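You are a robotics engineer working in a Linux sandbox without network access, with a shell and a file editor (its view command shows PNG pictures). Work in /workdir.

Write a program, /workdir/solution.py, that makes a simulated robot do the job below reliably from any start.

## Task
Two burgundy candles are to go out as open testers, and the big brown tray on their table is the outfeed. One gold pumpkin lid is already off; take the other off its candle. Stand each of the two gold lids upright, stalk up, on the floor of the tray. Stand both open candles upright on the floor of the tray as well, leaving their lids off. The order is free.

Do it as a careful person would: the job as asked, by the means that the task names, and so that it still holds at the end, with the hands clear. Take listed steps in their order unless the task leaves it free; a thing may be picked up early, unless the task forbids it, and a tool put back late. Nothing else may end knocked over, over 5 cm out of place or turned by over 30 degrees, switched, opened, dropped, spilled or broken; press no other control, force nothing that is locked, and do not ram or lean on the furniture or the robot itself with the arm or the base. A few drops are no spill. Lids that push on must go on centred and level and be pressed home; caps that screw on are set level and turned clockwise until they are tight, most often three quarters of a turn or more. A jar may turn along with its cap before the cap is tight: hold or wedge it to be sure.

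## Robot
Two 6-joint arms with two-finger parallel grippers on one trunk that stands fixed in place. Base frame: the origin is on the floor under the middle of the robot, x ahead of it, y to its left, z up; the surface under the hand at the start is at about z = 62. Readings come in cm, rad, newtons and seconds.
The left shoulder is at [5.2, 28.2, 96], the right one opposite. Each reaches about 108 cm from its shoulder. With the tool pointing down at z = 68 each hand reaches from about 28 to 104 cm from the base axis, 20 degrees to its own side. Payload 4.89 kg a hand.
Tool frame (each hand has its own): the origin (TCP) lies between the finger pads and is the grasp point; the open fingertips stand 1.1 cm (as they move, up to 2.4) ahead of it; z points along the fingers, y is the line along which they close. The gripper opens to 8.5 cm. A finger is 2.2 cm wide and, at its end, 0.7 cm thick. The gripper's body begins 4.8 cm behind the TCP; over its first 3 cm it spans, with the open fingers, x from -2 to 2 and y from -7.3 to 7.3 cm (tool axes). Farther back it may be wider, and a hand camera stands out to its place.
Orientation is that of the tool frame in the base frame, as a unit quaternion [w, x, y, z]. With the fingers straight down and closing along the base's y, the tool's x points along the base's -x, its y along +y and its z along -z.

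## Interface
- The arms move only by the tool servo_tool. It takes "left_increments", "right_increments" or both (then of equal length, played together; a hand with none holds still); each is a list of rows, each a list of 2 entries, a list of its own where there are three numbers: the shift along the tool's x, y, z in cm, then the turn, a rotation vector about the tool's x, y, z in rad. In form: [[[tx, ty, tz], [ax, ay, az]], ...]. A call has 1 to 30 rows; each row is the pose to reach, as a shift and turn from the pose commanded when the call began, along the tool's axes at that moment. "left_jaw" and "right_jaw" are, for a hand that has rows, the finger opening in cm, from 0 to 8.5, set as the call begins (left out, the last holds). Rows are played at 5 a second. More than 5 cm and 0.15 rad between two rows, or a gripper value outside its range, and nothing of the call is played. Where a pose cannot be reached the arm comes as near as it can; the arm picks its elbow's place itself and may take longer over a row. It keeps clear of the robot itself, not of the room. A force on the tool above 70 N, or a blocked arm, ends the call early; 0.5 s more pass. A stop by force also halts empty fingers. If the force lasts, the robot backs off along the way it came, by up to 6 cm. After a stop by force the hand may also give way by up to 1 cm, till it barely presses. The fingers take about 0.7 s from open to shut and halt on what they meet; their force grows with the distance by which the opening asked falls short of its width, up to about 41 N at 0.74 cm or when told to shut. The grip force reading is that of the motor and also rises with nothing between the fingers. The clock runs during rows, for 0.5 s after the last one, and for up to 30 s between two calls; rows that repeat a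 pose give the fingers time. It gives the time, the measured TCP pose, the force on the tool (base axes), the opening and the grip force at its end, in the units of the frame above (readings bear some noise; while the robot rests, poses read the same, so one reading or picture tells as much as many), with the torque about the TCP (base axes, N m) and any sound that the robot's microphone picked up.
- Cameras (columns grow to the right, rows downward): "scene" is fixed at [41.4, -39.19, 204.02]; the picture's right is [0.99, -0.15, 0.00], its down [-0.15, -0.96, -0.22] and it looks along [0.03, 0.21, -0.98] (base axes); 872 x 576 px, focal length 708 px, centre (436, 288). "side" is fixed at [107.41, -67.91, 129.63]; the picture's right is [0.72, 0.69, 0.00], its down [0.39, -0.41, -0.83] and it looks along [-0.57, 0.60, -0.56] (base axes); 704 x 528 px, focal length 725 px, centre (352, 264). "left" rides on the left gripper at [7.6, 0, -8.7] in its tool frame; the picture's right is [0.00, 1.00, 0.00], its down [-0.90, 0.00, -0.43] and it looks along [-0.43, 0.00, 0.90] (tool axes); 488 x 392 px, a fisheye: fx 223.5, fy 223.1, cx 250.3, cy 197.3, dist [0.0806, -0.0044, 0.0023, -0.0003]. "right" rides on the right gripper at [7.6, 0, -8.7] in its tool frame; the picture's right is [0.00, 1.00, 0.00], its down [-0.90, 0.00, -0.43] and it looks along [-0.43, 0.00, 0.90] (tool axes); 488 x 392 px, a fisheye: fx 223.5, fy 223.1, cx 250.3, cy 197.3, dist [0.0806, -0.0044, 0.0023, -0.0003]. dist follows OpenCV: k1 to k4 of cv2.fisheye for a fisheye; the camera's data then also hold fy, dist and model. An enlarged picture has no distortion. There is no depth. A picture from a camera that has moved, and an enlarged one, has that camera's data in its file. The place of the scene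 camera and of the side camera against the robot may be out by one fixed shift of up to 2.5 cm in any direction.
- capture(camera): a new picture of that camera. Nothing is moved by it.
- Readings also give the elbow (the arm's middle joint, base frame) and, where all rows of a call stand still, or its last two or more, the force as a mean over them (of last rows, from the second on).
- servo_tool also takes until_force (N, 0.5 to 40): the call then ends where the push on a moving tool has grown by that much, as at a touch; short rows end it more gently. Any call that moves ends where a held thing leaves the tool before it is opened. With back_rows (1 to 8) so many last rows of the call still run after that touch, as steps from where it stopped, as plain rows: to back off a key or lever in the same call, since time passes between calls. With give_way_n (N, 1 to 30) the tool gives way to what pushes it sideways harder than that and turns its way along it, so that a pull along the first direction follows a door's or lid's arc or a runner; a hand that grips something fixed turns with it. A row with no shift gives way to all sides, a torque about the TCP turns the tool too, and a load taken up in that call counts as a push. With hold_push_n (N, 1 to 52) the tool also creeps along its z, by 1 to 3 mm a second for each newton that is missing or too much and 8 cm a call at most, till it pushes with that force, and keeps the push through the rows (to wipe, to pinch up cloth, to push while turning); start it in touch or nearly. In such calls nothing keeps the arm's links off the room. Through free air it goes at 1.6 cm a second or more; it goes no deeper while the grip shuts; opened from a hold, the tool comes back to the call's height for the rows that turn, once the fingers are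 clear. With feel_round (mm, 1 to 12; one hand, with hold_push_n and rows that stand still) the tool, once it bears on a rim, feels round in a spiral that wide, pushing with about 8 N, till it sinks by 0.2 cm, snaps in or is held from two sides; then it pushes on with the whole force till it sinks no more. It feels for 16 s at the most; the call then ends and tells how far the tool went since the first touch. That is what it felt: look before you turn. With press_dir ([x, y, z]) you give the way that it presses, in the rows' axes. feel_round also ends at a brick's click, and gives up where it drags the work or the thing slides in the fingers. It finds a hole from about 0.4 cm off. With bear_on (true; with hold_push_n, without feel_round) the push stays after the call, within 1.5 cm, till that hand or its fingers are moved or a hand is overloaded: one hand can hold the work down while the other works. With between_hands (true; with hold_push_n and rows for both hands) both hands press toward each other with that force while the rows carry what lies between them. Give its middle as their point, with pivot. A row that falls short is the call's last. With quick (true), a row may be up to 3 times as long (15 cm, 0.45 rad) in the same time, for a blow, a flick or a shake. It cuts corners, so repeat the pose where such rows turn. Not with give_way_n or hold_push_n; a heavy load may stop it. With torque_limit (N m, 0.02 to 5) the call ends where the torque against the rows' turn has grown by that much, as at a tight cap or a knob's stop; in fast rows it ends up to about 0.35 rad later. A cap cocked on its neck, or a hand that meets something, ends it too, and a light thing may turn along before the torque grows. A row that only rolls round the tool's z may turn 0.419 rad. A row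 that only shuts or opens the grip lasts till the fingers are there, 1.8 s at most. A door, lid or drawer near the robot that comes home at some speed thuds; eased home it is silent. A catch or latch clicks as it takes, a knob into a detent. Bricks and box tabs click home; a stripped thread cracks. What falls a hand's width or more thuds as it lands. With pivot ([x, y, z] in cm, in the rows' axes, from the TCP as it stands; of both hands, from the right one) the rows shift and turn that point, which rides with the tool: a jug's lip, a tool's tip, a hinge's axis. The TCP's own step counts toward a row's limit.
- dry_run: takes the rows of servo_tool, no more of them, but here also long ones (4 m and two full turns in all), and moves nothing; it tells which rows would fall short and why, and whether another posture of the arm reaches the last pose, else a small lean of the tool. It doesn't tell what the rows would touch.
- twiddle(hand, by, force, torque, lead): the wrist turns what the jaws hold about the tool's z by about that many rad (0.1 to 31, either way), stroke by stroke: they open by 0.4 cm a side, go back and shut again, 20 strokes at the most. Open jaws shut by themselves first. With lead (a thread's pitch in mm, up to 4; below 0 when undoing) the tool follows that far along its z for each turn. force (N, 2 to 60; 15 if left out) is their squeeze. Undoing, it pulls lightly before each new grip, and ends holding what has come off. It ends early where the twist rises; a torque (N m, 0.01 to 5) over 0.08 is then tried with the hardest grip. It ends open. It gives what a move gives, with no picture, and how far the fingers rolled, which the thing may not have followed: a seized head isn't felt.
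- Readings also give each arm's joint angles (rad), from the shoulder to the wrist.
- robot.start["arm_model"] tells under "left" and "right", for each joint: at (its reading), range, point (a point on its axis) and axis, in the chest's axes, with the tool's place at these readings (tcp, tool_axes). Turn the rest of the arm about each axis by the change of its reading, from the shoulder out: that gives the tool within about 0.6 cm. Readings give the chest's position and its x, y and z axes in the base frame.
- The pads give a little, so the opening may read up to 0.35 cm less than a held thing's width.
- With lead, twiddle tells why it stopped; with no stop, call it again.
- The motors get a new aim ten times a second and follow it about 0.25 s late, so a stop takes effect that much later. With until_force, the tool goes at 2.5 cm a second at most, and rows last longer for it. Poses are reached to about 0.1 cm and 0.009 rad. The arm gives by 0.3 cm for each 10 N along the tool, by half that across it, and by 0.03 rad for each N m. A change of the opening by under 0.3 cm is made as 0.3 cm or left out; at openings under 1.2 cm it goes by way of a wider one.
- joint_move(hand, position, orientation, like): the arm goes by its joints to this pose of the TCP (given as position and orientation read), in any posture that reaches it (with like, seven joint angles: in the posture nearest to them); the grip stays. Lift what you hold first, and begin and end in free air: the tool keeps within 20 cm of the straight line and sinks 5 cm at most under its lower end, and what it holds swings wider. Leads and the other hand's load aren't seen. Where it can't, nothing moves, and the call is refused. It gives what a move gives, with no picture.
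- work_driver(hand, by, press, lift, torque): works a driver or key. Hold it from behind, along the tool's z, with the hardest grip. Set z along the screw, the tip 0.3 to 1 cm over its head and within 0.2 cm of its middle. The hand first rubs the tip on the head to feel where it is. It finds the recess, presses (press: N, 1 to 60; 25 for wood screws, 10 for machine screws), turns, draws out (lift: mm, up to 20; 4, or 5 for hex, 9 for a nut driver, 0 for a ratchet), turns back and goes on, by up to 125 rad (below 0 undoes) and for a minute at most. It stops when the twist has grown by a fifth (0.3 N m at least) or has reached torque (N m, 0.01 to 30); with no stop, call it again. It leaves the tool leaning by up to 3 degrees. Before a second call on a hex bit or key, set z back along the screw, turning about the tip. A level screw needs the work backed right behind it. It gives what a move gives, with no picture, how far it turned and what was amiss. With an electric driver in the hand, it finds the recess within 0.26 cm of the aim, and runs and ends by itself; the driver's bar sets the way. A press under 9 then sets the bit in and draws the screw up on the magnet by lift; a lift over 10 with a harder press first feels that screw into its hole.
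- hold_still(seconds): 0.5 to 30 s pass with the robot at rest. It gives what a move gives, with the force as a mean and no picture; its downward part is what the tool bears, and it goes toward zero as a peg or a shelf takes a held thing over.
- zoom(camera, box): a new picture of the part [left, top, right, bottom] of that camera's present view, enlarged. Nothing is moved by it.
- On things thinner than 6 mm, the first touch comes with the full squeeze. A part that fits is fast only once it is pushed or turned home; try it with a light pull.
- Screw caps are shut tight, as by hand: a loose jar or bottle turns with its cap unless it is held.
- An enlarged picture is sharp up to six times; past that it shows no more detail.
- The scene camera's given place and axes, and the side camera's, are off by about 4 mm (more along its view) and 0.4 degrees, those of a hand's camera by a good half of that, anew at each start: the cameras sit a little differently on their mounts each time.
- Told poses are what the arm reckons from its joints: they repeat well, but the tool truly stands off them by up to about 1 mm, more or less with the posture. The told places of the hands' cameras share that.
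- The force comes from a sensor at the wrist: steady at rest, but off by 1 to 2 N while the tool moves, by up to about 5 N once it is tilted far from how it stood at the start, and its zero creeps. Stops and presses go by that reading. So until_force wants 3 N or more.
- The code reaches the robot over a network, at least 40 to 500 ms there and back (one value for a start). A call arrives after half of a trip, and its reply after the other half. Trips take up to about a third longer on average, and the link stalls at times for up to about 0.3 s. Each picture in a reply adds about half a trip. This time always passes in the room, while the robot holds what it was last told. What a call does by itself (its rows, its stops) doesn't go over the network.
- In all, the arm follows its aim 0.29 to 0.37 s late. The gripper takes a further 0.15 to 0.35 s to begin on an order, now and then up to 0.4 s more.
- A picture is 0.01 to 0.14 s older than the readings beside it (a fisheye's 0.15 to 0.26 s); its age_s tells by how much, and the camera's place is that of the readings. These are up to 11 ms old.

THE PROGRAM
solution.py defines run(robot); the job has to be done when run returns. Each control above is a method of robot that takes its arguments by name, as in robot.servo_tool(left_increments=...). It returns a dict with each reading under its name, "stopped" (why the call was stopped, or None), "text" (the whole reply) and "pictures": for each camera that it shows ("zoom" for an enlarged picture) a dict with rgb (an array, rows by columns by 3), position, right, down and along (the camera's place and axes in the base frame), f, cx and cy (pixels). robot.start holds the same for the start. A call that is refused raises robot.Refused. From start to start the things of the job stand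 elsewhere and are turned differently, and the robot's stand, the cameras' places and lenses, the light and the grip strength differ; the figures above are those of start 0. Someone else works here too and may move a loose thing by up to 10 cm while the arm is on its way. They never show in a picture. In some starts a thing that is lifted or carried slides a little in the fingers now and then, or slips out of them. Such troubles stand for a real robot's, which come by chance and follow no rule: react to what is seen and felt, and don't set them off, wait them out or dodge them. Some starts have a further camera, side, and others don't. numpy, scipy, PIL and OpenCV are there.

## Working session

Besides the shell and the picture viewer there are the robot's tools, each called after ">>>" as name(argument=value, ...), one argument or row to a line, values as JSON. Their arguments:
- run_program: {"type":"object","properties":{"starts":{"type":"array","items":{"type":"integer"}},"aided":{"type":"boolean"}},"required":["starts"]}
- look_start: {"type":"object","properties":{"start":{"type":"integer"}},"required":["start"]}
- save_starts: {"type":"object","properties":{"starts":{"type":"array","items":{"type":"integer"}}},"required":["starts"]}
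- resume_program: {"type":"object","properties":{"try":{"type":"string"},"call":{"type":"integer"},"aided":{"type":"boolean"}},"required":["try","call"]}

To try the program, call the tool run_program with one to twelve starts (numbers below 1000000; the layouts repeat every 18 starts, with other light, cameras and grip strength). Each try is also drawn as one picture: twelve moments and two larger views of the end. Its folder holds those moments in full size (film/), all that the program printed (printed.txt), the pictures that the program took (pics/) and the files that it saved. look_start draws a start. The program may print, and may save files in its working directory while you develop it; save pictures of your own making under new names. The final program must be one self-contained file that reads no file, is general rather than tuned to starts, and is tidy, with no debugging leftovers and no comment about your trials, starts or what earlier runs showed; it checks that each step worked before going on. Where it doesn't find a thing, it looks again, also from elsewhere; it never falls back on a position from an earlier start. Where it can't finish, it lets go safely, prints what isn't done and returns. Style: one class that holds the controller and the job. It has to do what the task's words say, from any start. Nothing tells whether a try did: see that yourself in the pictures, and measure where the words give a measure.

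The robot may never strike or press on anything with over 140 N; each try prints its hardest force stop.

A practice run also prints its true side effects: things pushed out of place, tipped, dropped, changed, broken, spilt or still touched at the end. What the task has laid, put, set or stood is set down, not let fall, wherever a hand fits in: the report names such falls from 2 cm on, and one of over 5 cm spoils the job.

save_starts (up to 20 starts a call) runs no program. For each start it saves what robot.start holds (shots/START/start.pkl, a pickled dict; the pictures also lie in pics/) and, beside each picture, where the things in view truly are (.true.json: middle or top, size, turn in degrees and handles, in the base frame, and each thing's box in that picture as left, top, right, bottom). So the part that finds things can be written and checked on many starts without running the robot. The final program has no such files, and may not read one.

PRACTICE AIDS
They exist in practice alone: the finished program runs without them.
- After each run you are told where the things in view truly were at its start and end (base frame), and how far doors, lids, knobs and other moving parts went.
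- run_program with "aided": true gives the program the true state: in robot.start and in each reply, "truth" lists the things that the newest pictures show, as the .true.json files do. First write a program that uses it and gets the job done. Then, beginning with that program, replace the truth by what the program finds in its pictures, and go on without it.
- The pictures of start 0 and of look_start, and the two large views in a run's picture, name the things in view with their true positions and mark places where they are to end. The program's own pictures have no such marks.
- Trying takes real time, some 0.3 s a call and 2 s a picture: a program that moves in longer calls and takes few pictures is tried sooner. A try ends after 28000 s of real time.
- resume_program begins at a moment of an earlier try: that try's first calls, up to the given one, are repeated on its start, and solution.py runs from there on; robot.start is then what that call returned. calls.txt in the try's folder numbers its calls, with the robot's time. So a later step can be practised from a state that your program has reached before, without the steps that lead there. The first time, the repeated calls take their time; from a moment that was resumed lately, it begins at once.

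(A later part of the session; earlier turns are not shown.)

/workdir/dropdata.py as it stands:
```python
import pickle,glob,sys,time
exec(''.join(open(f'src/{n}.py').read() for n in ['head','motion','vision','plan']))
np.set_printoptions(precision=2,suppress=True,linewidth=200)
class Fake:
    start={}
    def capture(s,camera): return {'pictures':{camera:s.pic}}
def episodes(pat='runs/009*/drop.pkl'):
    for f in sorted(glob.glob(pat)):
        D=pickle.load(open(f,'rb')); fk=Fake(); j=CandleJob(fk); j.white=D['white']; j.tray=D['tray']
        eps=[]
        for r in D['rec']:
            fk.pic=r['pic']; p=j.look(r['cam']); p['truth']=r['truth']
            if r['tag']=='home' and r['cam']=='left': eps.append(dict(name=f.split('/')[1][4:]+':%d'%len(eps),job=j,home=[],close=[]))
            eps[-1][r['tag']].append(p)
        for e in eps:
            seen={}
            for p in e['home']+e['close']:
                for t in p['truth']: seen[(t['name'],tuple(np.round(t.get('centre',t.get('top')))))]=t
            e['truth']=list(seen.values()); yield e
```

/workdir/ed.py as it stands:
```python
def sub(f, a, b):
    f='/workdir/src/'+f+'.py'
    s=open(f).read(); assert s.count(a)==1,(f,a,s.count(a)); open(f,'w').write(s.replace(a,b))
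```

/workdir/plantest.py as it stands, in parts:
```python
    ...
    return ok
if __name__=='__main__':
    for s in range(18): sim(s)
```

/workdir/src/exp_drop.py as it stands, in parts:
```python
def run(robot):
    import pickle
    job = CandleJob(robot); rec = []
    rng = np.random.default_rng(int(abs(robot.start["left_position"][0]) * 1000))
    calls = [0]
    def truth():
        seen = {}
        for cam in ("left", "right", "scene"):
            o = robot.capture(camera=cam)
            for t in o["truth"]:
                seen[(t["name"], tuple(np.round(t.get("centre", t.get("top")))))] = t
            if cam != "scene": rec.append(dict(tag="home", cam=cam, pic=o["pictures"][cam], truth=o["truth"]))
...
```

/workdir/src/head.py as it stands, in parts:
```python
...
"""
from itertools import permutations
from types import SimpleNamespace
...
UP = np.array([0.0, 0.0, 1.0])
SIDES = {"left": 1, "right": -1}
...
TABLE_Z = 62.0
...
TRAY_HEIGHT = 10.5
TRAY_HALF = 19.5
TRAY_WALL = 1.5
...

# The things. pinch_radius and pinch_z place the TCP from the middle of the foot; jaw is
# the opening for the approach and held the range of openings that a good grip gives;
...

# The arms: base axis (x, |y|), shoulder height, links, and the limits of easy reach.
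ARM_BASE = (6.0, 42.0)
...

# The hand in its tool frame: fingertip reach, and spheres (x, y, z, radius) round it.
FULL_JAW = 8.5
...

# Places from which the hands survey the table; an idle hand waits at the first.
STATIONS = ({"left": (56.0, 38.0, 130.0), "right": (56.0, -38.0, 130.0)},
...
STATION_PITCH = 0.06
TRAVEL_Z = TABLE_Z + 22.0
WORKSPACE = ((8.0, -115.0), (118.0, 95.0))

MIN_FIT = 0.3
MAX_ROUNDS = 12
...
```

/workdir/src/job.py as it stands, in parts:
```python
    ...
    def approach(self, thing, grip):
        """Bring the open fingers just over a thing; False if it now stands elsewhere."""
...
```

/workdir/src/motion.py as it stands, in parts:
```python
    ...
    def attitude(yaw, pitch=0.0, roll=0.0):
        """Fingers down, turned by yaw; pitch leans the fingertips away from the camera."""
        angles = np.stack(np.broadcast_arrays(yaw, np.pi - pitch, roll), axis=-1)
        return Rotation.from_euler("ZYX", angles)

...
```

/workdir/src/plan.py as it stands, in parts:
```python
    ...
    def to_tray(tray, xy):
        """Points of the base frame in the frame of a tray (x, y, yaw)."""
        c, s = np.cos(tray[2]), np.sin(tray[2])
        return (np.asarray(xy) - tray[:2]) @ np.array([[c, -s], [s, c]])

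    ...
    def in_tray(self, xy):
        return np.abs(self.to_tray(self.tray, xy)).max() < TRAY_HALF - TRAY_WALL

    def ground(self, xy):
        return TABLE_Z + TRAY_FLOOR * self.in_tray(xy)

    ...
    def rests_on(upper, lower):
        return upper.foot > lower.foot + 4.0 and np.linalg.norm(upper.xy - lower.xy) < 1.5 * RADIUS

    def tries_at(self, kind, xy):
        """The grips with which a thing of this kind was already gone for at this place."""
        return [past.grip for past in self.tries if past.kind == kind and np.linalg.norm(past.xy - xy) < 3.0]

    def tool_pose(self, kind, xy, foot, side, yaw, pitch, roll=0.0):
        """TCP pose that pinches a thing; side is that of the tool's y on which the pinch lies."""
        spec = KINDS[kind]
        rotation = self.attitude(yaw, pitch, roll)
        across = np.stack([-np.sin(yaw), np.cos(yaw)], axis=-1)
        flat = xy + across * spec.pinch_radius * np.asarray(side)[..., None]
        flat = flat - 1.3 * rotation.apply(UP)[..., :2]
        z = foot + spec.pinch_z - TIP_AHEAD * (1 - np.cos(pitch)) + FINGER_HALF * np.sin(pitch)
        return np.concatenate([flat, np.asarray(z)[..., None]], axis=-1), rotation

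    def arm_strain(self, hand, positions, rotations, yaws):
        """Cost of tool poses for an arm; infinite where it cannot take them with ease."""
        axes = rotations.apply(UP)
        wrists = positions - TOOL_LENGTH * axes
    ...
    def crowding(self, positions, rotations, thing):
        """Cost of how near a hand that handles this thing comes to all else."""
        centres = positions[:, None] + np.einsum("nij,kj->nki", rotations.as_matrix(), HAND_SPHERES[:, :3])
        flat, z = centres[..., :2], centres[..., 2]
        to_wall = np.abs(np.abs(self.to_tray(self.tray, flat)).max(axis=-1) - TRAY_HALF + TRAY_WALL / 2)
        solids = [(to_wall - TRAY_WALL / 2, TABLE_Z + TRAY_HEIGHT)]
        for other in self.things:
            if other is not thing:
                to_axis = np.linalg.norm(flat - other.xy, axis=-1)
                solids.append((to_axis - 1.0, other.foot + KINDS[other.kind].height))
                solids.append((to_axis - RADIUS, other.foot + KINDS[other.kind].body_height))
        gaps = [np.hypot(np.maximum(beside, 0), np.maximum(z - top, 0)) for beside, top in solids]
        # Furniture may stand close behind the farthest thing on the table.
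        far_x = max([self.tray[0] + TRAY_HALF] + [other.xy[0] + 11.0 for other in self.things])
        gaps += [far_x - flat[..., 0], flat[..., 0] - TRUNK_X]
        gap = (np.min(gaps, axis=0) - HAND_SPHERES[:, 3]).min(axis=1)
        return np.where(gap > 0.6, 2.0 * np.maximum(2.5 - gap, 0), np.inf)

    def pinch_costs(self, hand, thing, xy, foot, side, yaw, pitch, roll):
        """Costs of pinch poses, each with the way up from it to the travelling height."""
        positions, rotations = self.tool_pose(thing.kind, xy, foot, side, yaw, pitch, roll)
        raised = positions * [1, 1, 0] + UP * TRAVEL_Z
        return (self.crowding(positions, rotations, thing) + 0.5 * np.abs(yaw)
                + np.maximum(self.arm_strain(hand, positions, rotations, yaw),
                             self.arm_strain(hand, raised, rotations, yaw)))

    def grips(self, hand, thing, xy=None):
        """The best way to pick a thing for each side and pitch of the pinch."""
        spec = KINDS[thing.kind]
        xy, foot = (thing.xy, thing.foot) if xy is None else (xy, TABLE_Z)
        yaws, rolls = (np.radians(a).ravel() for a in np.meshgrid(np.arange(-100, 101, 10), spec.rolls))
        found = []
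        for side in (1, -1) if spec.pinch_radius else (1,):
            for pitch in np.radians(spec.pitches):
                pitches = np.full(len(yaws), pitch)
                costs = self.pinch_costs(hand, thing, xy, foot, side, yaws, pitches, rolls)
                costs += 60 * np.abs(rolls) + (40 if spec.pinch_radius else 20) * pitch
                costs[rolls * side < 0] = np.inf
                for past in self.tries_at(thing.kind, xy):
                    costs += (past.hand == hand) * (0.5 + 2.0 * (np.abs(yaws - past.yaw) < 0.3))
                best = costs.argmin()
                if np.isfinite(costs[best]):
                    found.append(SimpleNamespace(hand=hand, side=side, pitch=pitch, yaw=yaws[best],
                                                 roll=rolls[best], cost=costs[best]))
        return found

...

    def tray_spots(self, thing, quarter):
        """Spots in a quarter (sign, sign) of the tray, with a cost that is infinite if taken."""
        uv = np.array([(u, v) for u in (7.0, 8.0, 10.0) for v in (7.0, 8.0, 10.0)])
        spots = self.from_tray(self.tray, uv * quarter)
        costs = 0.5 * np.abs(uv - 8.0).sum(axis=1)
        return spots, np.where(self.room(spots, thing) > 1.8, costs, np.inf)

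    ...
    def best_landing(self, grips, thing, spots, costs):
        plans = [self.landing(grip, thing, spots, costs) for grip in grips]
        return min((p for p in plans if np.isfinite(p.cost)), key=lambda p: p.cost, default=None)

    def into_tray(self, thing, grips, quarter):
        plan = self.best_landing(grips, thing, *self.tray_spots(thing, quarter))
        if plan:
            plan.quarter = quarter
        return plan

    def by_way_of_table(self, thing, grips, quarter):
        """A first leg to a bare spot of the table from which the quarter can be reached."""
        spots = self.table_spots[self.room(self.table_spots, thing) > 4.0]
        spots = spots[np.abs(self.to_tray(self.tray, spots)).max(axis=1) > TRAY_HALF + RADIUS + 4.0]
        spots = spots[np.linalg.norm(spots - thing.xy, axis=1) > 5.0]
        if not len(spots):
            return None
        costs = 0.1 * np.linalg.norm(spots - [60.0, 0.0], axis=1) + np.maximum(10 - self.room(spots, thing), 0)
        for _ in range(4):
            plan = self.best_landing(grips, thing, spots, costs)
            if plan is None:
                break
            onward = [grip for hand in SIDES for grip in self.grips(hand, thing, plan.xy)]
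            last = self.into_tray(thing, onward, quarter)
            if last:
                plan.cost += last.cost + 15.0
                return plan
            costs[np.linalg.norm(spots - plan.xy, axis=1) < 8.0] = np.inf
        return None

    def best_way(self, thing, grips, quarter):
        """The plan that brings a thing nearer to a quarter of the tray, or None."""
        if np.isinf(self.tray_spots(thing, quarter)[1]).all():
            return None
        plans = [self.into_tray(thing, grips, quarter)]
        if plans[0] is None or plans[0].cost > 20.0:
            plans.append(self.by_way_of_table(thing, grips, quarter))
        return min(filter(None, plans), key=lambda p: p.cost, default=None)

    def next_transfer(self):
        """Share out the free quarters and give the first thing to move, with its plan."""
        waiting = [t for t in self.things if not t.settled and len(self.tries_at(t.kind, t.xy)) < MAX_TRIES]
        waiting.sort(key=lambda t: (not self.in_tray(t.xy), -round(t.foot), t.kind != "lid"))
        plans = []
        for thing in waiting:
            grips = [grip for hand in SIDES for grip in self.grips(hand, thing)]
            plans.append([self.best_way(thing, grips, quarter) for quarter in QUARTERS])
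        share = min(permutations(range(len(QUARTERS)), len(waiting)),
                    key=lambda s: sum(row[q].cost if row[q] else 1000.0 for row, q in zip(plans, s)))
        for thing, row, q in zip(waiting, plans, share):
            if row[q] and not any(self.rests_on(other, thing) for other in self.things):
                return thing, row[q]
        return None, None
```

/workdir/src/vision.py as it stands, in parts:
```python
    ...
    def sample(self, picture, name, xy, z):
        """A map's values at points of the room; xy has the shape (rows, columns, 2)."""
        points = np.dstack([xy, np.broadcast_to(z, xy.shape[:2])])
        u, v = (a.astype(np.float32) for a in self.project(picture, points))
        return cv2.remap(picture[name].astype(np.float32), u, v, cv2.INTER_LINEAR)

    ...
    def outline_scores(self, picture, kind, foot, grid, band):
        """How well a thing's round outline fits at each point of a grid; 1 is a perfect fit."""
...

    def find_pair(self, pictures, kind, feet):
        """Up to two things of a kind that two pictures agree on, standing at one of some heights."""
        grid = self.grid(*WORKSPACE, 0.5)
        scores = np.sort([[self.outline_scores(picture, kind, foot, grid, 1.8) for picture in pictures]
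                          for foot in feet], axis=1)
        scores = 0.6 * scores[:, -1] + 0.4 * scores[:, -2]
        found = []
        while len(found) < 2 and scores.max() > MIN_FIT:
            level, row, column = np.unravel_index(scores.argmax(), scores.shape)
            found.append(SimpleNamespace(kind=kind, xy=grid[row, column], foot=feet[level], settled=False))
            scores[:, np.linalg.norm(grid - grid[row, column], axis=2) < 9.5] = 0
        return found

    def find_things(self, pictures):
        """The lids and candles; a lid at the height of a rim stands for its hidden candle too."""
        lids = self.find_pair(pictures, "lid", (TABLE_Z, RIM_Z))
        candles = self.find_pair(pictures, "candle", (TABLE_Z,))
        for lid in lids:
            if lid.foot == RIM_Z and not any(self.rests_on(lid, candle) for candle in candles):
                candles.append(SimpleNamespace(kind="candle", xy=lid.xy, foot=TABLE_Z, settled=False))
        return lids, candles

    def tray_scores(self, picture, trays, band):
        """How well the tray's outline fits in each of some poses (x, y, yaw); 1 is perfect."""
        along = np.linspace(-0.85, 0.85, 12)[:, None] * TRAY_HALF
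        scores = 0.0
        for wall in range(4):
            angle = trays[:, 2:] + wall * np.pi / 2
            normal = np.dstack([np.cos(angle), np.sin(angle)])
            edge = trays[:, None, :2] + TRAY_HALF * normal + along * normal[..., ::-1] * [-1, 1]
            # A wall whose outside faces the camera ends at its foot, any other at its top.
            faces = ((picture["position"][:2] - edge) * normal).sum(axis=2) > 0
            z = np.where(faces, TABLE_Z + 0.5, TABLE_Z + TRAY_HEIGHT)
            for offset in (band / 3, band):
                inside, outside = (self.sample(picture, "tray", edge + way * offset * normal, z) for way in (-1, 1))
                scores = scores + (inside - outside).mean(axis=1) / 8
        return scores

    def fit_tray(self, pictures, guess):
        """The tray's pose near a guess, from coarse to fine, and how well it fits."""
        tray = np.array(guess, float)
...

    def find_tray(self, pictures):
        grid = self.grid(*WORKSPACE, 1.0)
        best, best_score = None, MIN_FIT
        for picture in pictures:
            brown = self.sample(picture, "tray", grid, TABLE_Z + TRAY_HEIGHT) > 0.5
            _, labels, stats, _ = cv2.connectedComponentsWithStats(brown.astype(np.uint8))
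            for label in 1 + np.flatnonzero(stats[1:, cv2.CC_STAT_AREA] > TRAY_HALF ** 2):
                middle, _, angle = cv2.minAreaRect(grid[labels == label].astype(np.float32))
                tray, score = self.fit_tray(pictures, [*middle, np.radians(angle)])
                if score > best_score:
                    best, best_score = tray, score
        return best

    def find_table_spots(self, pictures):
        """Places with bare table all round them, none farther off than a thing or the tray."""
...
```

View /workdir/my/a.png

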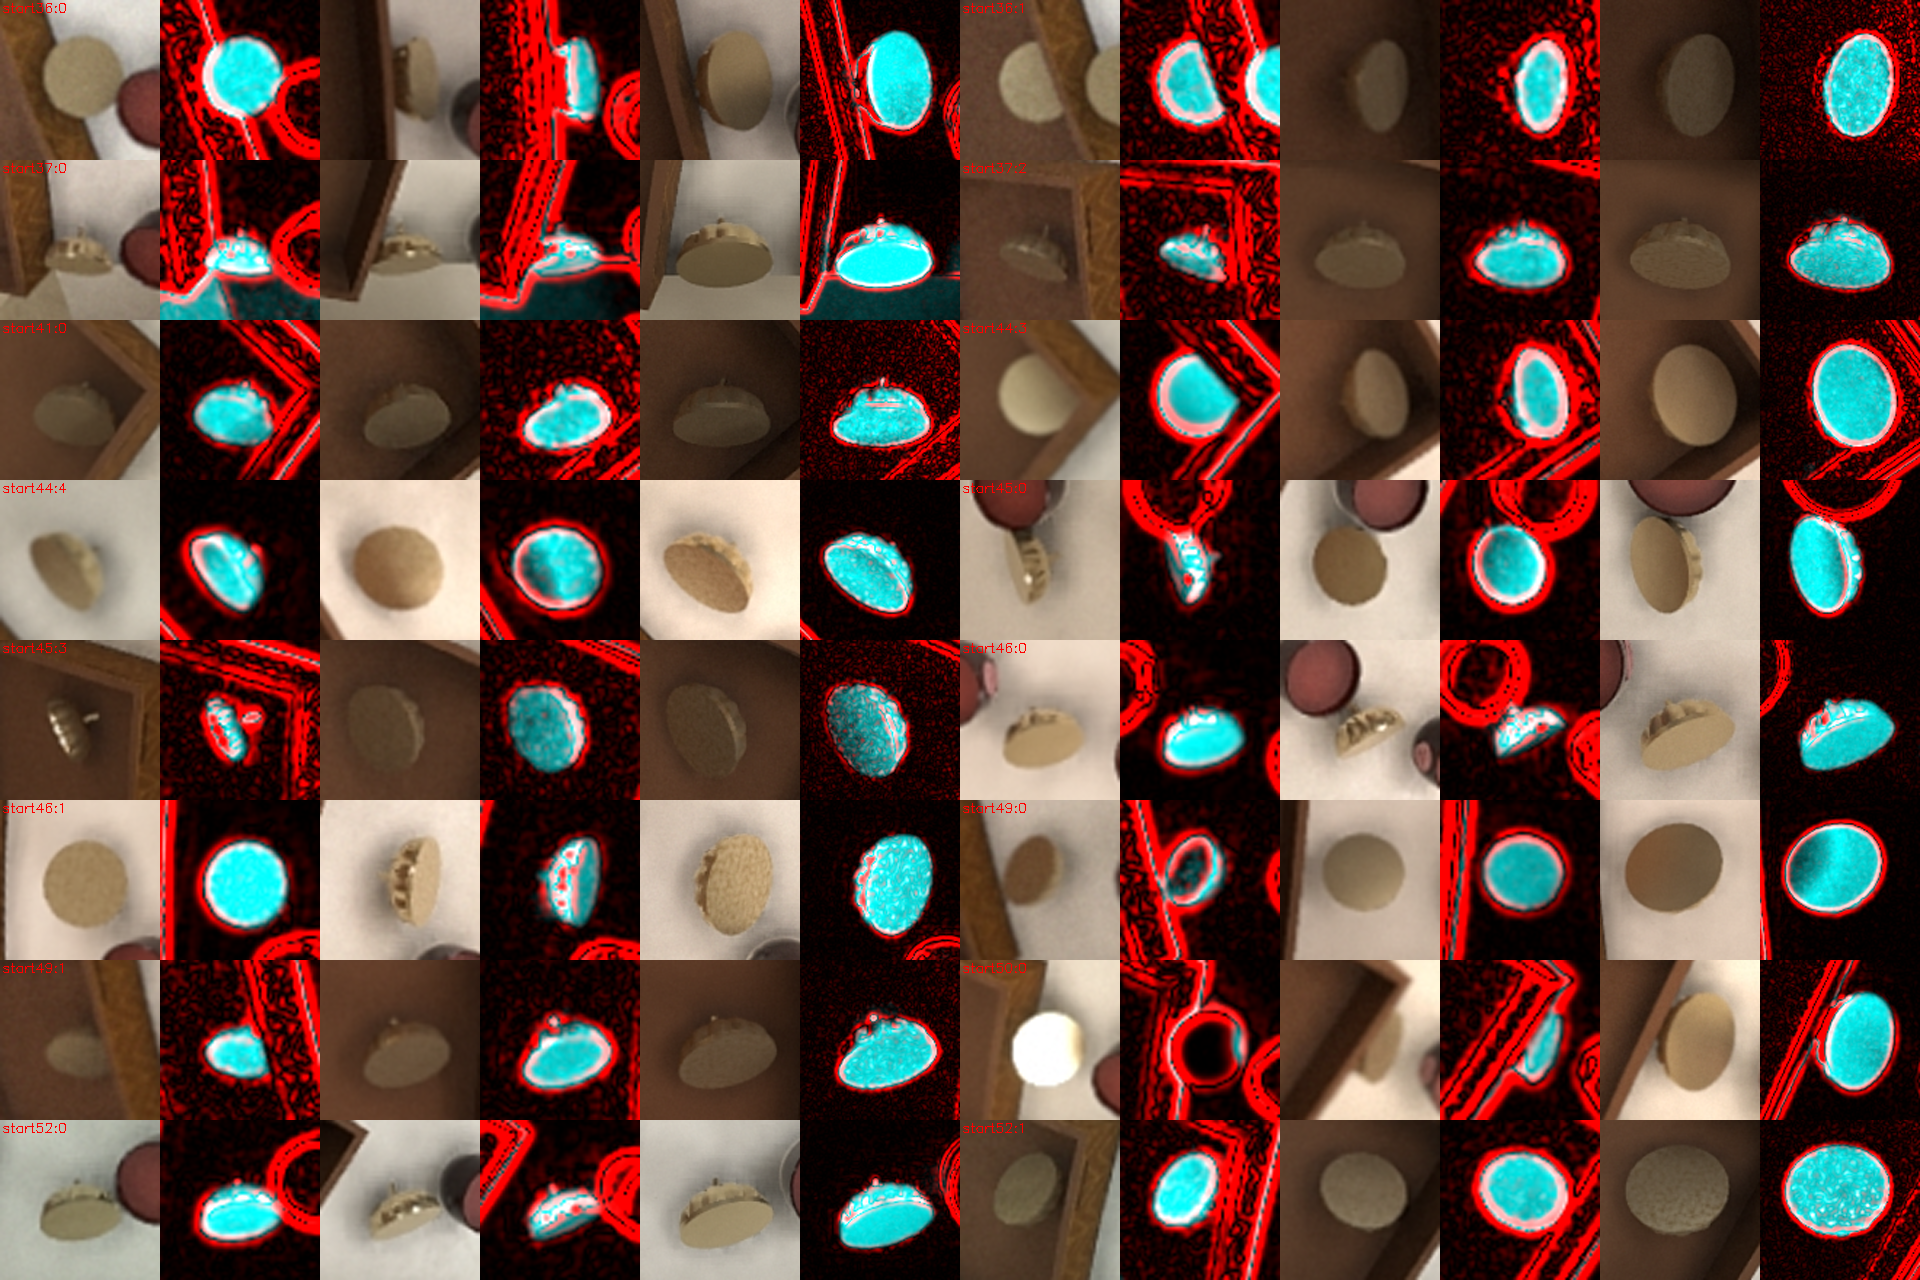

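```bash
cd /workdir && cat > fallfit.py <<'EOF'
from dropdata import *
from scipy.optimize import minimize
def unit(v): return v/np.linalg.norm(v,axis=-1,keepdims=True)
def edge(pic,poses,z,T,R,H,k=24):
    axes=np.c_[np.cos(poses[:,2])*np.sin(T),np.sin(poses[:,2])*np.sin(T),np.full(len(poses),np.cos(T))]
    bases=np.c_[poses[:,:2],np.full(len(poses),z)]-axes*[1,1,0]*1.0
    views=unit(bases-pic['position']); u=unit(np.cross(views,pic['right'])); v=np.cross(views,u)
    a=np.arange(k)[:,None]*2*np.pi/k
    n=np.cos(a)*u[:,None]+np.sin(a)*v[:,None]
    al=(n*axes[:,None]).sum(-1,keepdims=True); rad=n-al*axes[:,None]; al=np.maximum(al,0)
    e=(R**2*rad+H**2*al*axes[:,None])/np.sqrt(R**2*(rad**2).sum(-1,keepdims=True)+H**2*al**2)
    return bases[:,None]+e,n,bases,axes
def scores(j,pic,poses,band,z,T,R,H):
    P,n,_,_=edge(pic,poses,z,T,R,H); s=0
    for o in (band/3,band):
        i,u=(j.sample(pic,'lid',(P+w*o*n)[...,:2],(P+w*o*n)[...,2]) for w in (-1,1)); s=s+(i-u).mean(1)/2
    return s
def fit(j,pics,guess,z,T,R,H,first=True):
    pose=np.array(guess,float)
    for step,count in ((1.0,3),(0.4,3),(0.12,3)):
        st=np.arange(-count,count+1)*step
        hs=np.arange(0,6.28,0.3) if step==1.0 and first else st/5
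        poses=pose+np.stack(np.meshgrid(st,st,hs),-1).reshape(-1,3)
        s=np.mean([scores(j,p,poses,max(0.9,1.8*step),z,T,R,H) for p in pics],0); pose=poses[s.argmax()]
    return pose,s.max()
def cases():
    seen=set()
    for e in episodes():
        for t in e['truth']:
            key=(e['name'][:7],round(t.get('centre',[0])[0]))
            if t.get('tilt',0)>100 and key not in seen:
                cl=[p for p in e['close'] if np.linalg.norm(p['position'][:2]+[7,0]-t['centre'][:2])<13]
                if len(cl)>=3: seen.add(key); yield e,t,cl[:3]
if __name__=='__main__':
    C=list(cases())
    for z,Td,R,H in [(4.9,134,5.15,4.2),(4.9,134,5.15,3.6),(4.6,134,5.15,3.6),(4.9,134,5.15,3.2),(4.9,130,5.15,3.6),(4.9,138,5.15,3.6),(5.2,134,5.15,3.6),(4.9,134,5.0,3.6)]:
        out=[]
        for e,t,cl in C:
            j=e['job']; g=j.ground(t['centre'][:2]); T=np.radians(Td)
            pose,s=fit(j,cl,[*t['centre'][:2],0],g+z,T,R,H)
            _,_,B,A=edge(cl[0],pose[None],g+z,T,R,H); d=(B+3.5*A)[0]-t['centre']; h=np.array([np.cos(pose[2]),np.sin(pose[2])])
            p1,s1=fit(j,cl[:1],pose+[1,-1,0.3],g+z,T,R,H,False)
            p2,s2=fit(j,e['home'],pose+[1,-1,0],g+z,T,R,H)
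            dh=lambda p:np.degrees((p[2]-pose[2]+np.pi)%(2*np.pi)-np.pi)
            out.append((s,d[:2]@h,d[0]*h[1]-d[1]*h[0],d[2],np.linalg.norm(p1[:2]-pose[:2]),abs(dh(p1)),s1,np.linalg.norm(p2[:2]-pose[:2]),abs(dh(p2)),s2))
        out=np.array(out); print(z,Td,R,H,'mean',out.mean(0),'sd',out.std(0)[1:3])
        if (z,Td,R,H)==(4.9,134,5.15,3.6): keep=out
    print(keep)
EOF
python3 fallfit.py
```

```text
4.9 134 5.15 4.2 mean [ 0.68  0.09  0.06  0.02  0.12  3.15  0.7   0.6  17.76  0.49] sd [0.19 0.21]
4.9 134 5.15 3.6 mean [0.66 0.16 0.02 0.02 0.17 3.64 0.69 0.47 8.51 0.49] sd [0.24 0.18]
4.6 134 5.15 3.6 mean [ 0.64  0.18 -0.   -0.28  0.2   4.47  0.67  0.57 19.76  0.49] sd [0.31 0.22]
4.9 134 5.15 3.2 mean [ 0.65  0.17  0.03  0.02  0.16  4.98  0.68  0.55 19.23  0.49] sd [0.21 0.19]
4.9 130 5.15 3.6 mean [ 0.63  0.24  0.02  0.21  0.17  4.44  0.66  0.63 20.47  0.48] sd [0.25 0.21]
4.9 138 5.15 3.6 mean [ 0.68  0.11  0.03 -0.14  0.13  2.81  0.7   0.49  7.22  0.5 ] sd [0.21 0.21]
5.2 134 5.15 3.6 mean [0.67 0.21 0.04 0.32 0.17 3.21 0.7  0.48 7.48 0.49] sd [0.2  0.19]
4.9 134 5.0 3.6 mean [ 0.61  0.28 -0.07  0.02  0.22  4.64  0.65  0.59 21.6   0.47] sd [0.41 0.3 ]
[[ 0.71  0.12 -0.06 -0.23  0.    1.15  0.71  0.89  1.83  0.56]
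 [ 0.7   0.08 -0.17  0.07  0.12  0.23  0.75  0.12  1.38  0.42]
 [ 0.67 -0.06  0.25  0.17  0.12  1.6   0.71  0.72  4.58  0.48]
 [ 0.62 -0.02  0.04  0.07  0.29  3.9   0.56  0.28  9.17  0.52]
 [ 0.72  0.06 -0.05  0.07  0.    2.52  0.74  0.3   7.33  0.58]
 [ 0.63 -0.17  0.19  0.07  0.12  0.69  0.67  1.   34.79  0.44]
 [ 0.67  0.27 -0.3   0.07  0.12  1.15  0.77  0.12  3.21  0.54]
 [ 0.61  0.08  0.03 -0.13  0.12  0.23  0.84  0.52  2.75  0.49]
 [ 0.45  0.46  0.01  0.07  0.12 10.77  0.46  0.3   3.21  0.43]
 [ 0.72  0.62 -0.13 -0.03  0.27  9.85  0.67  0.12  1.38  0.57]
 [ 0.65  0.67 -0.07 -0.23  0.43  2.52  0.68  0.   13.48  0.6 ]
 [ 0.65 -0.22  0.08  0.17  0.32 10.77  0.63  0.4  18.29  0.4 ]
 [ 0.65  0.15  0.12  0.07  0.12  1.15  0.68  0.34  9.81  0.51]
 [ 0.7   0.05  0.45  0.07  0.12  1.15  0.77  1.01 20.81  0.2 ]
 [ 0.77  0.24 -0.19  0.07  0.12  2.98  0.73  0.68  1.38  0.54]
 [ 0.67  0.18  0.11  0.07  0.37  7.56  0.65  0.72  2.75  0.61]]
```

```bash
cd /workdir && cp -r src old/src_before_fallen && python3 - <<'EOF'
from ed import sub
s=open('src/head.py').read()
a=s.index('# The things.'); b=s.index('# The arms:')
s=s[:a]+'''# The things, all round and of about one width. A fallen lid rests on its dome and stalk.
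RADIUS = 5.4
OUTLINE_RADIUS = 5.2
FALLEN = "fallen lid"
FALLEN_TILT = np.radians(135.0)
FALLEN_Z = 4.9

# outline_z: height of the round outline seen from above. pinch: where the fingers take
# hold, from the middle of the foot (outward, upward) or, on a fallen lid, from the middle
# of the underside (across and along the fingers). jaw and hover: opening and height of the
# approach. held: openings that a good grip gives. pitches and rolls: leans of the hand in
# degrees, the best first, and their costs per rad. headroom: left under a carried thing.
KINDS = {
    "lid": SimpleNamespace(
        height=7.0, body_height=4.2, outline_z=1.0, max_weight=3.0, pinch=(0.0, 6.6),
        jaw=4.0, hover=4.5, held=(1.2, 2.6), sides=(1,), headroom=4.0, landing_roll=0,
        pitches=(0, 8, 16, 24, 30), pitch_cost=20.0, rolls=(0,), roll_cost=0.0),
    "candle": SimpleNamespace(
        height=7.8, body_height=7.8, outline_z=7.8, max_weight=10.0, pinch=(5.1, 8.5),
        jaw=3.0, hover=4.5, held=(0.15, 1.0), sides=(1, -1), headroom=5.0, landing_roll=0,
        pitches=(0, 8, 16), pitch_cost=40.0, rolls=(0, 6), roll_cost=60.0),
    FALLEN: SimpleNamespace(
        height=8.8, body_height=8.8, max_weight=3.0, pinch=(2.4, 3.1),
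        jaw=6.5, hover=7.0, held=(2.5, 5.5), sides=(1, -1), headroom=4.0, landing_roll=-62,
        pitches=(0, 16, -16), pitch_cost=20.0, rolls=(30, 20, 10, 0), roll_cost=15.0),
}
RIM_Z = TABLE_Z + KINDS["candle"].height
WALL_Z = TABLE_Z + TRAY_HEIGHT

'''+s[b:]
a=s.index('# The hand in its'); b=s.index('# Places from which')
s=s[:a]+'''# The hand in its tool frame, with spheres (x, y, z, radius) round it; FINGER_SPREAD is how
# far each sphere moves along y for each cm that the fingers open.
FULL_JAW = 8.5
EMPTY_WIDTH = 0.12
TIP_AHEAD = 2.35
FINGER_HALF = 1.1
HAND_SPHERES = np.array([
    [0, 0.2, 1.3, 1.2], [0, -0.2, 1.3, 1.2], [0, 2.6, -2.8, 1.6], [0, -2.6, -2.8, 1.6],
    [0, 5.7, -7.0, 1.8], [0, -5.7, -7.0, 1.8], [8.2, 0, -9.8, 3.0], [-5.0, 0, -11.0, 3.0],
    [0, 0, -12.0, 4.5], [0, 0, -18.0, 4.5], [0, 0, -25.0, 6.5]])
FINGER_SPREAD = np.array([0.5, -0.5, 0.35, -0.35] + [0.0] * 7)

'''+s[b:]
open('src/head.py','w').write(s)

# ---- plan
sub('plan','''        """TCP pose that pinches a thing; side is that of the tool's y on which the pinch lies."""
        spec = KINDS[kind]
        rotation = self.attitude(yaw, pitch, roll)
        across = np.stack([-np.sin(yaw), np.cos(yaw)], axis=-1)
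        flat = xy + across * spec.pinch_radius * np.asarray(side)[..., None]
        flat = flat - 1.3 * rotation.apply(UP)[..., :2]
        z = foot + spec.pinch_z - TIP_AHEAD * (1 - np.cos(pitch)) + FINGER_HALF * np.sin(pitch)
        return np.concatenate([flat, np.asarray(z)[..., None]], axis=-1), rotation
''','''        """TCP pose that pinches a thing; side is that of the tool's y on which the pinch lies."""
        outward, upward = KINDS[kind].pinch
        rotation = self.attitude(yaw, pitch, roll)
        if kind == FALLEN:
            offset = rotation.apply([0.0, side * outward, -upward]) + FALLEN_Z * UP
        else:
            offset = side * outward * self.attitude(yaw).apply([0.0, 1.0, 0.0]) - 1.3 * rotation.apply(UP)
            offset[..., 2] = upward - TIP_AHEAD * (1 - np.cos(pitch)) + FINGER_HALF * np.sin(pitch)
        offset[..., :2] += xy
        offset[..., 2] += foot
        return offset, rotation
''')
sub('plan','''        centres = positions[:, None] + np.einsum("nij,kj->nki", rotations.as_matrix(), HAND_SPHERES[:, :3])
        flat, z = centres[..., :2], centres[..., 2]
        to_wall = np.abs(np.abs(self.to_tray(self.tray, flat)).max(axis=-1) - TRAY_HALF + TRAY_WALL / 2)
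        solids = [(to_wall - TRAY_WALL / 2, TABLE_Z + TRAY_HEIGHT)]
''','''        centres = HAND_SPHERES[:, :3] + np.outer(FINGER_SPREAD, [0.0, KINDS[thing.kind].jaw, 0.0])
        centres = positions[:, None] + np.einsum("nij,kj->nki", rotations.as_matrix(), centres)
        flat, z = centres[..., :2], centres[..., 2]
        solids = [(self.to_wall(flat), WALL_Z)]
''')
sub('plan','''    def ground(self, xy):''','''    def to_wall(self, xy):
        """Level distance from the tray's wall, on either side of it."""
        off_middle = np.abs(self.to_tray(self.tray, xy)).max(axis=-1)
        return np.abs(off_middle - TRAY_HALF + TRAY_WALL / 2) - TRAY_WALL / 2

    def ground(self, xy):''')
s=open('src/plan.py').read()
a=s.index('    def grips('); b=s.index('    def tray_spots')
s=s[:a]+'''    def grips(self, thing, xy=None):
        """The best way to pick a thing for each hand, side and pitch of the pinch."""
        spec = KINDS[thing.kind]
        xy, foot = (thing.xy, thing.foot) if xy is None else (xy, TABLE_Z)
        found = []
        for hand, side, pitch in product(SIDES, spec.sides, np.radians(spec.pitches)):
            yaws = YAWS
            if thing.kind == FALLEN:
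                yaws = [(thing.heading - side * np.pi / 2 + np.pi) % (2 * np.pi) - np.pi]
            yaws, rolls = (a.ravel() for a in np.meshgrid(yaws, side * np.radians(spec.rolls)))
            costs = self.pinch_costs(hand, thing, xy, foot, side, yaws, pitch, rolls)
            costs += spec.roll_cost * np.abs(rolls - rolls[0]) + spec.pitch_cost * abs(pitch)
            for past in self.tries_at(thing.kind, xy):
                costs += (past.hand == hand) * (0.5 + 2.0 * (np.abs(yaws - past.yaw) < 0.3))
            best = costs.argmin()
            if np.isfinite(costs[best]):
                found.append(SimpleNamespace(
                    hand=hand, side=side, pitch=pitch, yaw=yaws[best], roll=rolls[best],
                    landing_roll=side * np.radians(spec.landing_roll), cost=costs[best]))
        return found

    def landing(self, grip, thing, spots, spot_costs):
        """The best of some spots at which to set down a thing in this grip."""
        index, yaws = (a.ravel() for a in np.meshgrid(np.arange(len(spots)), YAWS))
        feet = np.array([self.ground(spot) for spot in spots])[index]
        costs = spot_costs[index] + 0.2 * np.abs(yaws - grip.yaw) + self.pinch_costs(
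            grip.hand, thing, spots[index], feet, grip.side, yaws, grip.pitch, grip.landing_roll)
        best = costs.argmin()
        return SimpleNamespace(grip=grip, xy=spots[index[best]], foot=feet[best], yaw=yaws[best],
                               roll=grip.landing_roll, quarter=None, cost=grip.cost + costs[best])

'''+s[b:]
a=s.index('    def by_way_of_table'); b=s.index('    def best_way')
s=s[:a]+'''    def bare_spots(self, thing):
        """Spots of the table with room for a thing, and a cost that favours those in easy reach."""
        spots = self.table_spots
        room = np.minimum(self.room(spots, thing), self.to_wall(spots) - RADIUS)
        costs = 0.1 * np.linalg.norm(spots - TABLE_MIDDLE, axis=1) + np.maximum(10.0 - room, 0)
        return spots[room > 4.0], costs[room > 4.0]

    def by_way_of_table(self, thing, grips, quarter):
        """A first leg to a bare spot of the table from which the quarter can be reached."""
        spots, costs = self.bare_spots(thing)
        costs[np.linalg.norm(spots - thing.xy, axis=1) < 5.0] = np.inf
        for _ in range(4):
            plan = self.best_landing(grips, thing, spots, costs)
            if plan is None:
                break
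            last = self.into_tray(thing, self.grips(thing, plan.xy), quarter)
            if last:
                plan.cost += last.cost + 15.0
                return plan
            costs[np.linalg.norm(spots - plan.xy, axis=1) < 8.0] = np.inf
        return None

'''+s[b:]
open('src/plan.py','w').write(s)
sub('plan','''        plans = [self.landing(grip, thing, spots, costs) for grip in grips]
''','''        plans = [self.landing(grip, thing, spots, costs) for grip in grips if len(spots)]
''')
sub('plan','''        waiting.sort(key=lambda t: (not self.in_tray(t.xy), -round(t.foot), t.kind != "lid"))
        plans = []
        for thing in waiting:
            grips = [grip for hand in SIDES for grip in self.grips(hand, thing)]
''','''        for thing in [t for t in waiting if t.kind == FALLEN]:
            plan = self.best_landing(self.grips(thing), thing, *self.bare_spots(thing))
            if plan:
                return thing, plan
        waiting = sorted((t for t in waiting if t.kind != FALLEN),
                         key=lambda t: (not self.in_tray(t.xy), -round(t.foot), t.kind != "lid"))
        plans = []
        for thing in waiting:
            grips = self.grips(thing)
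''')
sub('head','from itertools import permutations','from itertools import permutations, product')
sub('head','''TRAVEL_Z = TABLE_Z + 22.0
''','''TRAVEL_Z = TABLE_Z + 22.0
YAWS = np.radians(np.arange(-100, 101, 10))
TABLE_MIDDLE = (60.0, 0.0)
''')

# ---- vision
s=open('src/vision.py').read()
a=s.index('    def find_pair'); b=s.index('    def tray_scores')
s=s[:a]+'''    def find_pair(self, pictures, kind, feet):
        """Up to two things of a kind that the pictures agree on, standing at one of some heights."""
        grid = self.grid(*WORKSPACE, 0.5)
        scores = np.sort([[self.outline_scores(picture, kind, foot, grid, 1.8) for picture in pictures]
                          for foot in feet], axis=1)
        scores = 0.6 * scores[:, -1] + 0.4 * scores[:, -2]
        found = []
        while len(found) < 2 and scores.max() > MIN_FIT:
            level, row, column = np.unravel_index(scores.argmax(), scores.shape)
            found.append(self.new_thing(kind, grid[row, column], feet[level], scores.max()))
            scores[:, np.linalg.norm(grid - grid[row, column], axis=2) < 9.5] = 0
        return found

    def new_thing(self, kind, xy, foot, fit, heading=0.0):
        """A thing as found; what is raised stands on the tray's wall or on a candle."""
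        if foot > TABLE_Z:
            foot = WALL_Z if self.to_wall(xy) < 3.0 else RIM_Z
        else:
            foot = self.ground(xy)
        return SimpleNamespace(kind=kind, xy=xy, foot=foot, heading=heading, fit=fit, settled=False)

    def find_things(self, pictures):
        """The lids and candles; a lid at the height of a rim stands for its hidden candle too."""
        lids = self.find_pair(pictures, "lid", (TABLE_Z, RIM_Z, WALL_Z))
        candles = self.find_pair(pictures, "candle", (TABLE_Z,))
        for lid in lids:
            if lid.foot == RIM_Z and not any(self.rests_on(lid, candle) for candle in candles):
                candles.append(self.new_thing("candle", lid.xy, TABLE_Z, lid.fit))
        return lids, candles

    def fallen_scores(self, picture, poses, band):
        """How well a fallen lid, half a flattened ball, fits in each of some poses (x, y, heading)."""
        axes = Rotation.from_euler("ZY", np.c_[poses[:, 2], np.full(len(poses), FALLEN_TILT)]).apply(UP)[:, None]
        middles = np.c_[poses[:, :2], np.full(len(poses), TABLE_Z + FALLEN_Z + 0.2)][:, None]
        turns = np.linspace(0, 2 * np.pi, 20, endpoint=False)[:, None]
        normals = np.cross(middles - picture["position"],
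                           np.cos(turns) * picture["right"] + np.sin(turns) * picture["down"])
        normals /= np.linalg.norm(normals, axis=2, keepdims=True)
        axial = (normals * axes).sum(axis=2, keepdims=True)
        radial = OUTLINE_RADIUS * (normals - axial * axes)
        axial = KINDS["lid"].body_height * np.maximum(axial, 0)
        outline = middles + ((OUTLINE_RADIUS * radial + KINDS["lid"].body_height * axial * axes)
                             / np.sqrt((radial ** 2).sum(axis=2, keepdims=True) + axial ** 2))
        return self.edge_scores(picture, "lid", outline, normals, band)

    def edge_scores(self, picture, name, outlines, normals, band):
        """How much more of a map there is just inside each of some outlines than just outside."""
        scores = 0.0
        for offset, way in product((band / 3, band), (1, -1)):
            points = outlines - way * offset * normals
            scores = scores + way * self.sample(picture, name, points[..., :2], points[..., 2]).mean(axis=1) / 2
        return scores

    @staticmethod
    def refine(scorer, pictures, guess, stages, lever):
        """The best pose (x, y, turn) near a guess, from coarse to fine, and how well it fits."""
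        pose = np.array(guess, float)
        for step, count in stages:
            steps = np.arange(-count, count + 1) * step
            poses = pose + np.stack(np.meshgrid(steps, steps, steps / lever), axis=-1).reshape(-1, 3)
            scores = np.mean([scorer(picture, poses, max(1.0, 1.8 * step)) for picture in pictures], axis=0)
            pose = poses[scores.argmax()]
        return pose, scores.max()

    def fit_fallen(self, pictures, guess):
        return self.refine(self.fallen_scores, pictures, guess, ((1.0, 4), (0.4, 3), (0.12, 3)), 5.0)

    def find_fallen(self, pictures, lids):
        """The best fitting fallen lid away from the lids given, or None."""
        places = self.grid(*WORKSPACE, 2.0).reshape(-1, 2)
        for lid in lids:
            places = places[np.linalg.norm(places - lid.xy, axis=1) > 8.0]
        poses = np.array([np.c_[places, np.full(len(places), turn)] for turn in np.arange(8) * np.pi / 4])
        scores = np.sum([[self.fallen_scores(picture, row, 2.4) for row in poses] for picture in pictures], axis=0)
        pose, fit = self.fit_fallen(pictures, poses[np.unravel_index(scores.argmax(), scores.shape)])
        return self.new_thing(FALLEN, pose[:2], TABLE_Z, fit, pose[2]) if fit > 0.8 * MIN_FIT else None

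'''+s[b:]
a=s.index('    def tray_scores'); b=s.index('    def find_tray')
s=s[:a]+'''    def tray_scores(self, picture, trays, band):
        """How well the tray's outline fits in each of some poses (x, y, yaw); 1 is perfect."""
        angles = trays[:, 2:] + np.repeat(np.arange(4) * np.pi / 2, 12)
        along = np.tile(np.linspace(-0.85, 0.85, 12), 4)[:, None]
        normals = np.dstack([np.cos(angles), np.sin(angles), np.zeros_like(angles)])
        outlines = trays[:, None] * [1, 1, 0] + TRAY_HALF * (normals + along * np.cross(UP, normals))
        # A wall whose outside faces the camera ends at its foot, any other at its top.
        faces = ((picture["position"] - outlines) * normals).sum(axis=2) > 0
        outlines[..., 2] = np.where(faces, TABLE_Z + 0.5, WALL_Z)
        return self.edge_scores(picture, "tray", outlines, normals, band)

    def fit_tray(self, pictures, guess):
        return self.refine(self.tray_scores, pictures, guess, ((2.0, 6), (0.7, 3), (0.2, 3)), 25.0)

'''+s[b:]
s=s.replace('grid, TABLE_Z + TRAY_HEIGHT) > 0.5','grid, WALL_Z) > 0.5')
open('src/vision.py','w').write(s)
EOF
cat > falltest.py <<'EOF'
from dropdata import *
def kind(t): return t['name'].split()[-1]
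for e in episodes():
    j=e['job']; j.tries=[]; t0=time.time()
    tt=[t for t in e['truth'] if t['name'].startswith('upper')][0]
    j.tray=np.array([*tt['top'][:2],np.radians(tt['yaw']+.5)])
    L=[t for t in e['truth'] if kind(t)=='lid']
    def desc(th):
        t=min(L,key=lambda t:np.linalg.norm(np.array(t['centre'][:2])-th.xy))
        xy=th.xy+(2.5*np.array([np.cos(th.heading),np.sin(th.heading)]) if th.kind==FALLEN else 0)
        err=np.linalg.norm(xy-t['centre'][:2]); bad=err>2.5 or (th.kind==FALLEN)!=(t['tilt']>100) or (th.kind=='lid' and abs(th.foot-t['foot_top_z'][0])>1)
        return f"{th.kind[0]}@{th.foot} e{err:.1f} s{th.fit:.2f}"+(f" BAD(tilt{t['tilt']})" if bad else '')
    lids,candles=j.find_things(e['home'])
    s=f"{e['name']} [{' '.join(str(t['tilt']) for t in L)}] c{len(candles)} "+' | '.join(desc(t) for t in lids)
    lids=[l for l in lids if 'BAD' not in desc(l)]
    for k in range(3-len(lids)):
        f=j.find_fallen(e['home'],lids)
        if f is None: s+=' | none'; break
        s+=' | '+desc(f); lids.append(f)
    j.things=lids[:2]+candles; j.table_spots=j.find_table_spots(e['home'])
    for f in lids[:2]:
        if f.kind==FALLEN:
            g=j.grips(f); p=j.best_landing(g,f,*j.bare_spots(f)); h=np.array([np.cos(f.heading),np.sin(f.heading)])
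            s+=f" || wall{j.to_wall(f.xy+6.5*h):.1f} "+(f"{p.grip.hand[0]} y{np.degrees(p.grip.yaw):.0f} p{np.degrees(p.grip.pitch):.0f} r{np.degrees(p.grip.roll):.0f} ->{p.xy} y{np.degrees(p.yaw):.0f} c{p.cost:.0f}" if p else f'NOPLAN {len(g)}')
    print(s,f'{time.time()-t0:.1f}s')
EOF
python3 falltest.py
```

```text
start36:0 [0 130] c2 l@62.0 e0.5 s0.48 | f@62.0 e0.8 s0.59 | f@62.0 e50.6 s0.29 BAD(tilt130) || wall-0.1 NOPLAN 0 1.7s
start36:1 [134 130] c3 l@69.8 e2.2 s0.33 BAD(tilt134) | f@62.0 e0.9 s0.59 | f@62.4 e2.8 s0.34 BAD(tilt134) | f@62.0 e39.8 s0.31 BAD(tilt134) || wall-0.0 NOPLAN 0 || wall1.9 NOPLAN 0 2.6s
start37:0 [0 137] c2 l@62.0 e0.2 s0.53 | f@62.0 e0.3 s0.53 | f@62.0 e62.3 s0.32 BAD(tilt137) || wall4.8 r y-83 p0 r-30 ->[62. -1.] y10 c5 1.4s
start37:1 [0 137] c2 l@72.5 e0.2 s0.49 | f@62.0 e0.2 s0.53 | f@62.0 e52.5 s0.33 BAD(tilt0) || wall5.1 r y-86 p0 r-30 ->[59.  5.] y20 c4 1.4s
start37:2 [137 137] c2  | f@62.4 e0.1 s0.54 | f@62.0 e0.2 s0.53 | f@62.0 e38.4 s0.32 BAD(tilt137) || wall7.3 r y72 p0 r20 ->[59.  2.] y20 c7 || wall5.0 r y96 p0 r30 ->[59.  2.] y20 c4 2.3s
start41:0 [0 133] c2 l@62.0 e0.3 s0.50 | f@62.4 e0.2 s0.60 | f@62.0 e56.5 s0.24 BAD(tilt133) || wall7.9 r y96 p0 r30 ->[71. 14.] y10 c4 1.2s
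start44:0 [0 0] c2 l@62.0 e0.1 s0.50 | l@69.8 e0.3 s0.47 | f@62.0 e86.2 s0.27 BAD(tilt0) 0.6s
start44:1 [0 0] c2 l@72.5 e0.4 s0.49 | l@62.0 e0.1 s0.49 | f@62.0 e59.8 s0.29 BAD(tilt0) 0.6s
start44:2 [0 0] c2 l@62.0 e0.1 s0.49 | l@62.4 e0.1 s0.32 | f@62.0 e52.7 s0.29 BAD(tilt0) 0.6s
start44:3 [0 138] c3 l@62.0 e0.1 s0.49 | l@69.8 e2.4 s0.33 BAD(tilt138) | f@62.4 e3.5 s0.42 BAD(tilt138) | f@62.0 e53.1 s0.30 BAD(tilt138) || wall1.5 NOPLAN 0 1.1s
start44:4 [134 138] c3 l@69.8 e2.4 s0.33 BAD(tilt138) | f@62.0 e0.4 s0.56 | f@62.4 e3.5 s0.43 BAD(tilt138) | f@62.0 e53.1 s0.28 BAD(tilt138) || wall18.3 r y45 p0 r30 ->[35. 14.] y20 c4 || wall1.4 NOPLAN 0 1.7s
start45:0 [0 130] c2 l@62.0 e0.2 s0.51 | f@62.0 e0.7 s0.51 | f@62.0 e41.6 s0.28 BAD(tilt0) || wall20.8 r y7 p0 r30 ->[38. -1.] y10 c3 1.4s
start45:1 [0 130] c2 l@72.5 e0.4 s0.48 | f@62.0 e0.8 s0.50 | f@62.0 e43.6 s0.31 BAD(tilt0) || wall20.7 r y7 p0 r30 ->[38. -1.] y10 c3 1.6s
start45:2 [0 130] c2 l@72.5 e0.1 s0.48 | f@62.0 e0.7 s0.50 | f@62.0 e44.2 s0.30 BAD(tilt0) || wall20.9 r y4 p0 r30 ->[38. -1.] y10 c3 1.6s
start45:3 [134 130] c2  | f@62.0 e0.8 s0.50 | f@62.4 e0.0 s0.43 | f@62.0 e47.2 s0.28 BAD(tilt130) || wall20.8 r y6 p0 r30 ->[38. -1.] y10 c3 || wall7.5 r y11 p0 r30 ->[38. -1.] y10 c4 2.4s
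start46:0 [0 132] c2 l@62.0 e0.5 s0.52 | f@62.0 e0.5 s0.59 | f@62.0 e70.4 s0.27 BAD(tilt132) || wall33.5 l y-63 p0 r-10 ->[41. -1.] y-10 c11 1.4s
start46:1 [133 132] c2  | f@62.0 e0.5 s0.64 | f@62.0 e0.7 s0.59 | f@62.0 e43.5 s0.26 BAD(tilt133) || wall9.3 l y-4 p0 r-30 ->[44.  8.] y0 c3 || wall33.2 l y-62 p0 r-10 ->[50. 17.] y0 c11 2.0s
start49:0 [0 136] c2 l@62.0 e0.5 s0.48 | f@62.0 e0.6 s0.41 | f@62.0 e33.3 s0.27 BAD(tilt0) || wall10.1 r y-85 p0 r10 ->[35.  5.] y10 c10 1.6s
start49:1 [138 136] c2  | f@62.4 e0.3 s0.55 | f@62.0 e0.9 s0.41 | f@62.0 e53.4 s0.27 BAD(tilt136) || wall10.7 r y-83 p0 r-30 ->[53.  5.] y10 c3 || wall9.1 r y86 p0 r-10 ->[53.  5.] y50 c8 2.3s
start50:0 [0 136] c2 l@62.0 e0.4 s0.47 | f@62.0 e63.4 s0.33 BAD(tilt136) | none || wall24.3 l y-160 p16 r-30 ->[ 47. -16.] y0 c11 1.4s
start50:1 [0 136] c2 l@72.5 e0.4 s0.41 | f@62.0 e54.1 s0.31 BAD(tilt0) | none || wall24.6 l y-158 p16 r-30 ->[62. 11.] y0 c10 1.5s
start50:2 [0 136] c2 l@72.5 e0.6 s0.41 | f@62.0 e53.3 s0.31 BAD(tilt0) | none || wall24.5 l y-160 p16 r-30 ->[62. 11.] y0 c10 1.4s
start50:3 [0 136] c2 l@62.4 e0.3 s0.36 | f@62.0 e51.8 s0.32 BAD(tilt0) | none || wall24.4 l y-161 p16 r-30 ->[62. 11.] y0 c10 1.4s
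start50:4 [0 136] c2 l@72.5 e0.4 s0.42 | f@62.0 e55.3 s0.33 BAD(tilt0) | none || wall24.5 l y-160 p16 r-30 ->[62. 11.] y0 c10 1.4s
start52:0 [0 133] c2 l@62.0 e0.5 s0.48 | f@62.0 e0.9 s0.56 | f@62.0 e79.1 s0.25 BAD(tilt133) || wall11.1 l y-70 p0 r-30 ->[41. -4.] y-10 c3 1.5s
start52:1 [134 133] c2  | f@62.0 e0.9 s0.57 | f@62.4 e0.7 s0.65 | f@62.0 e56.8 s0.25 BAD(tilt134) || wall11.1 l y-70 p0 r-30 ->[41. -4.] y-10 c3 || wall5.8 r y-79 p0 r20 ->[41. -4.] y10 c8 2.4s
```

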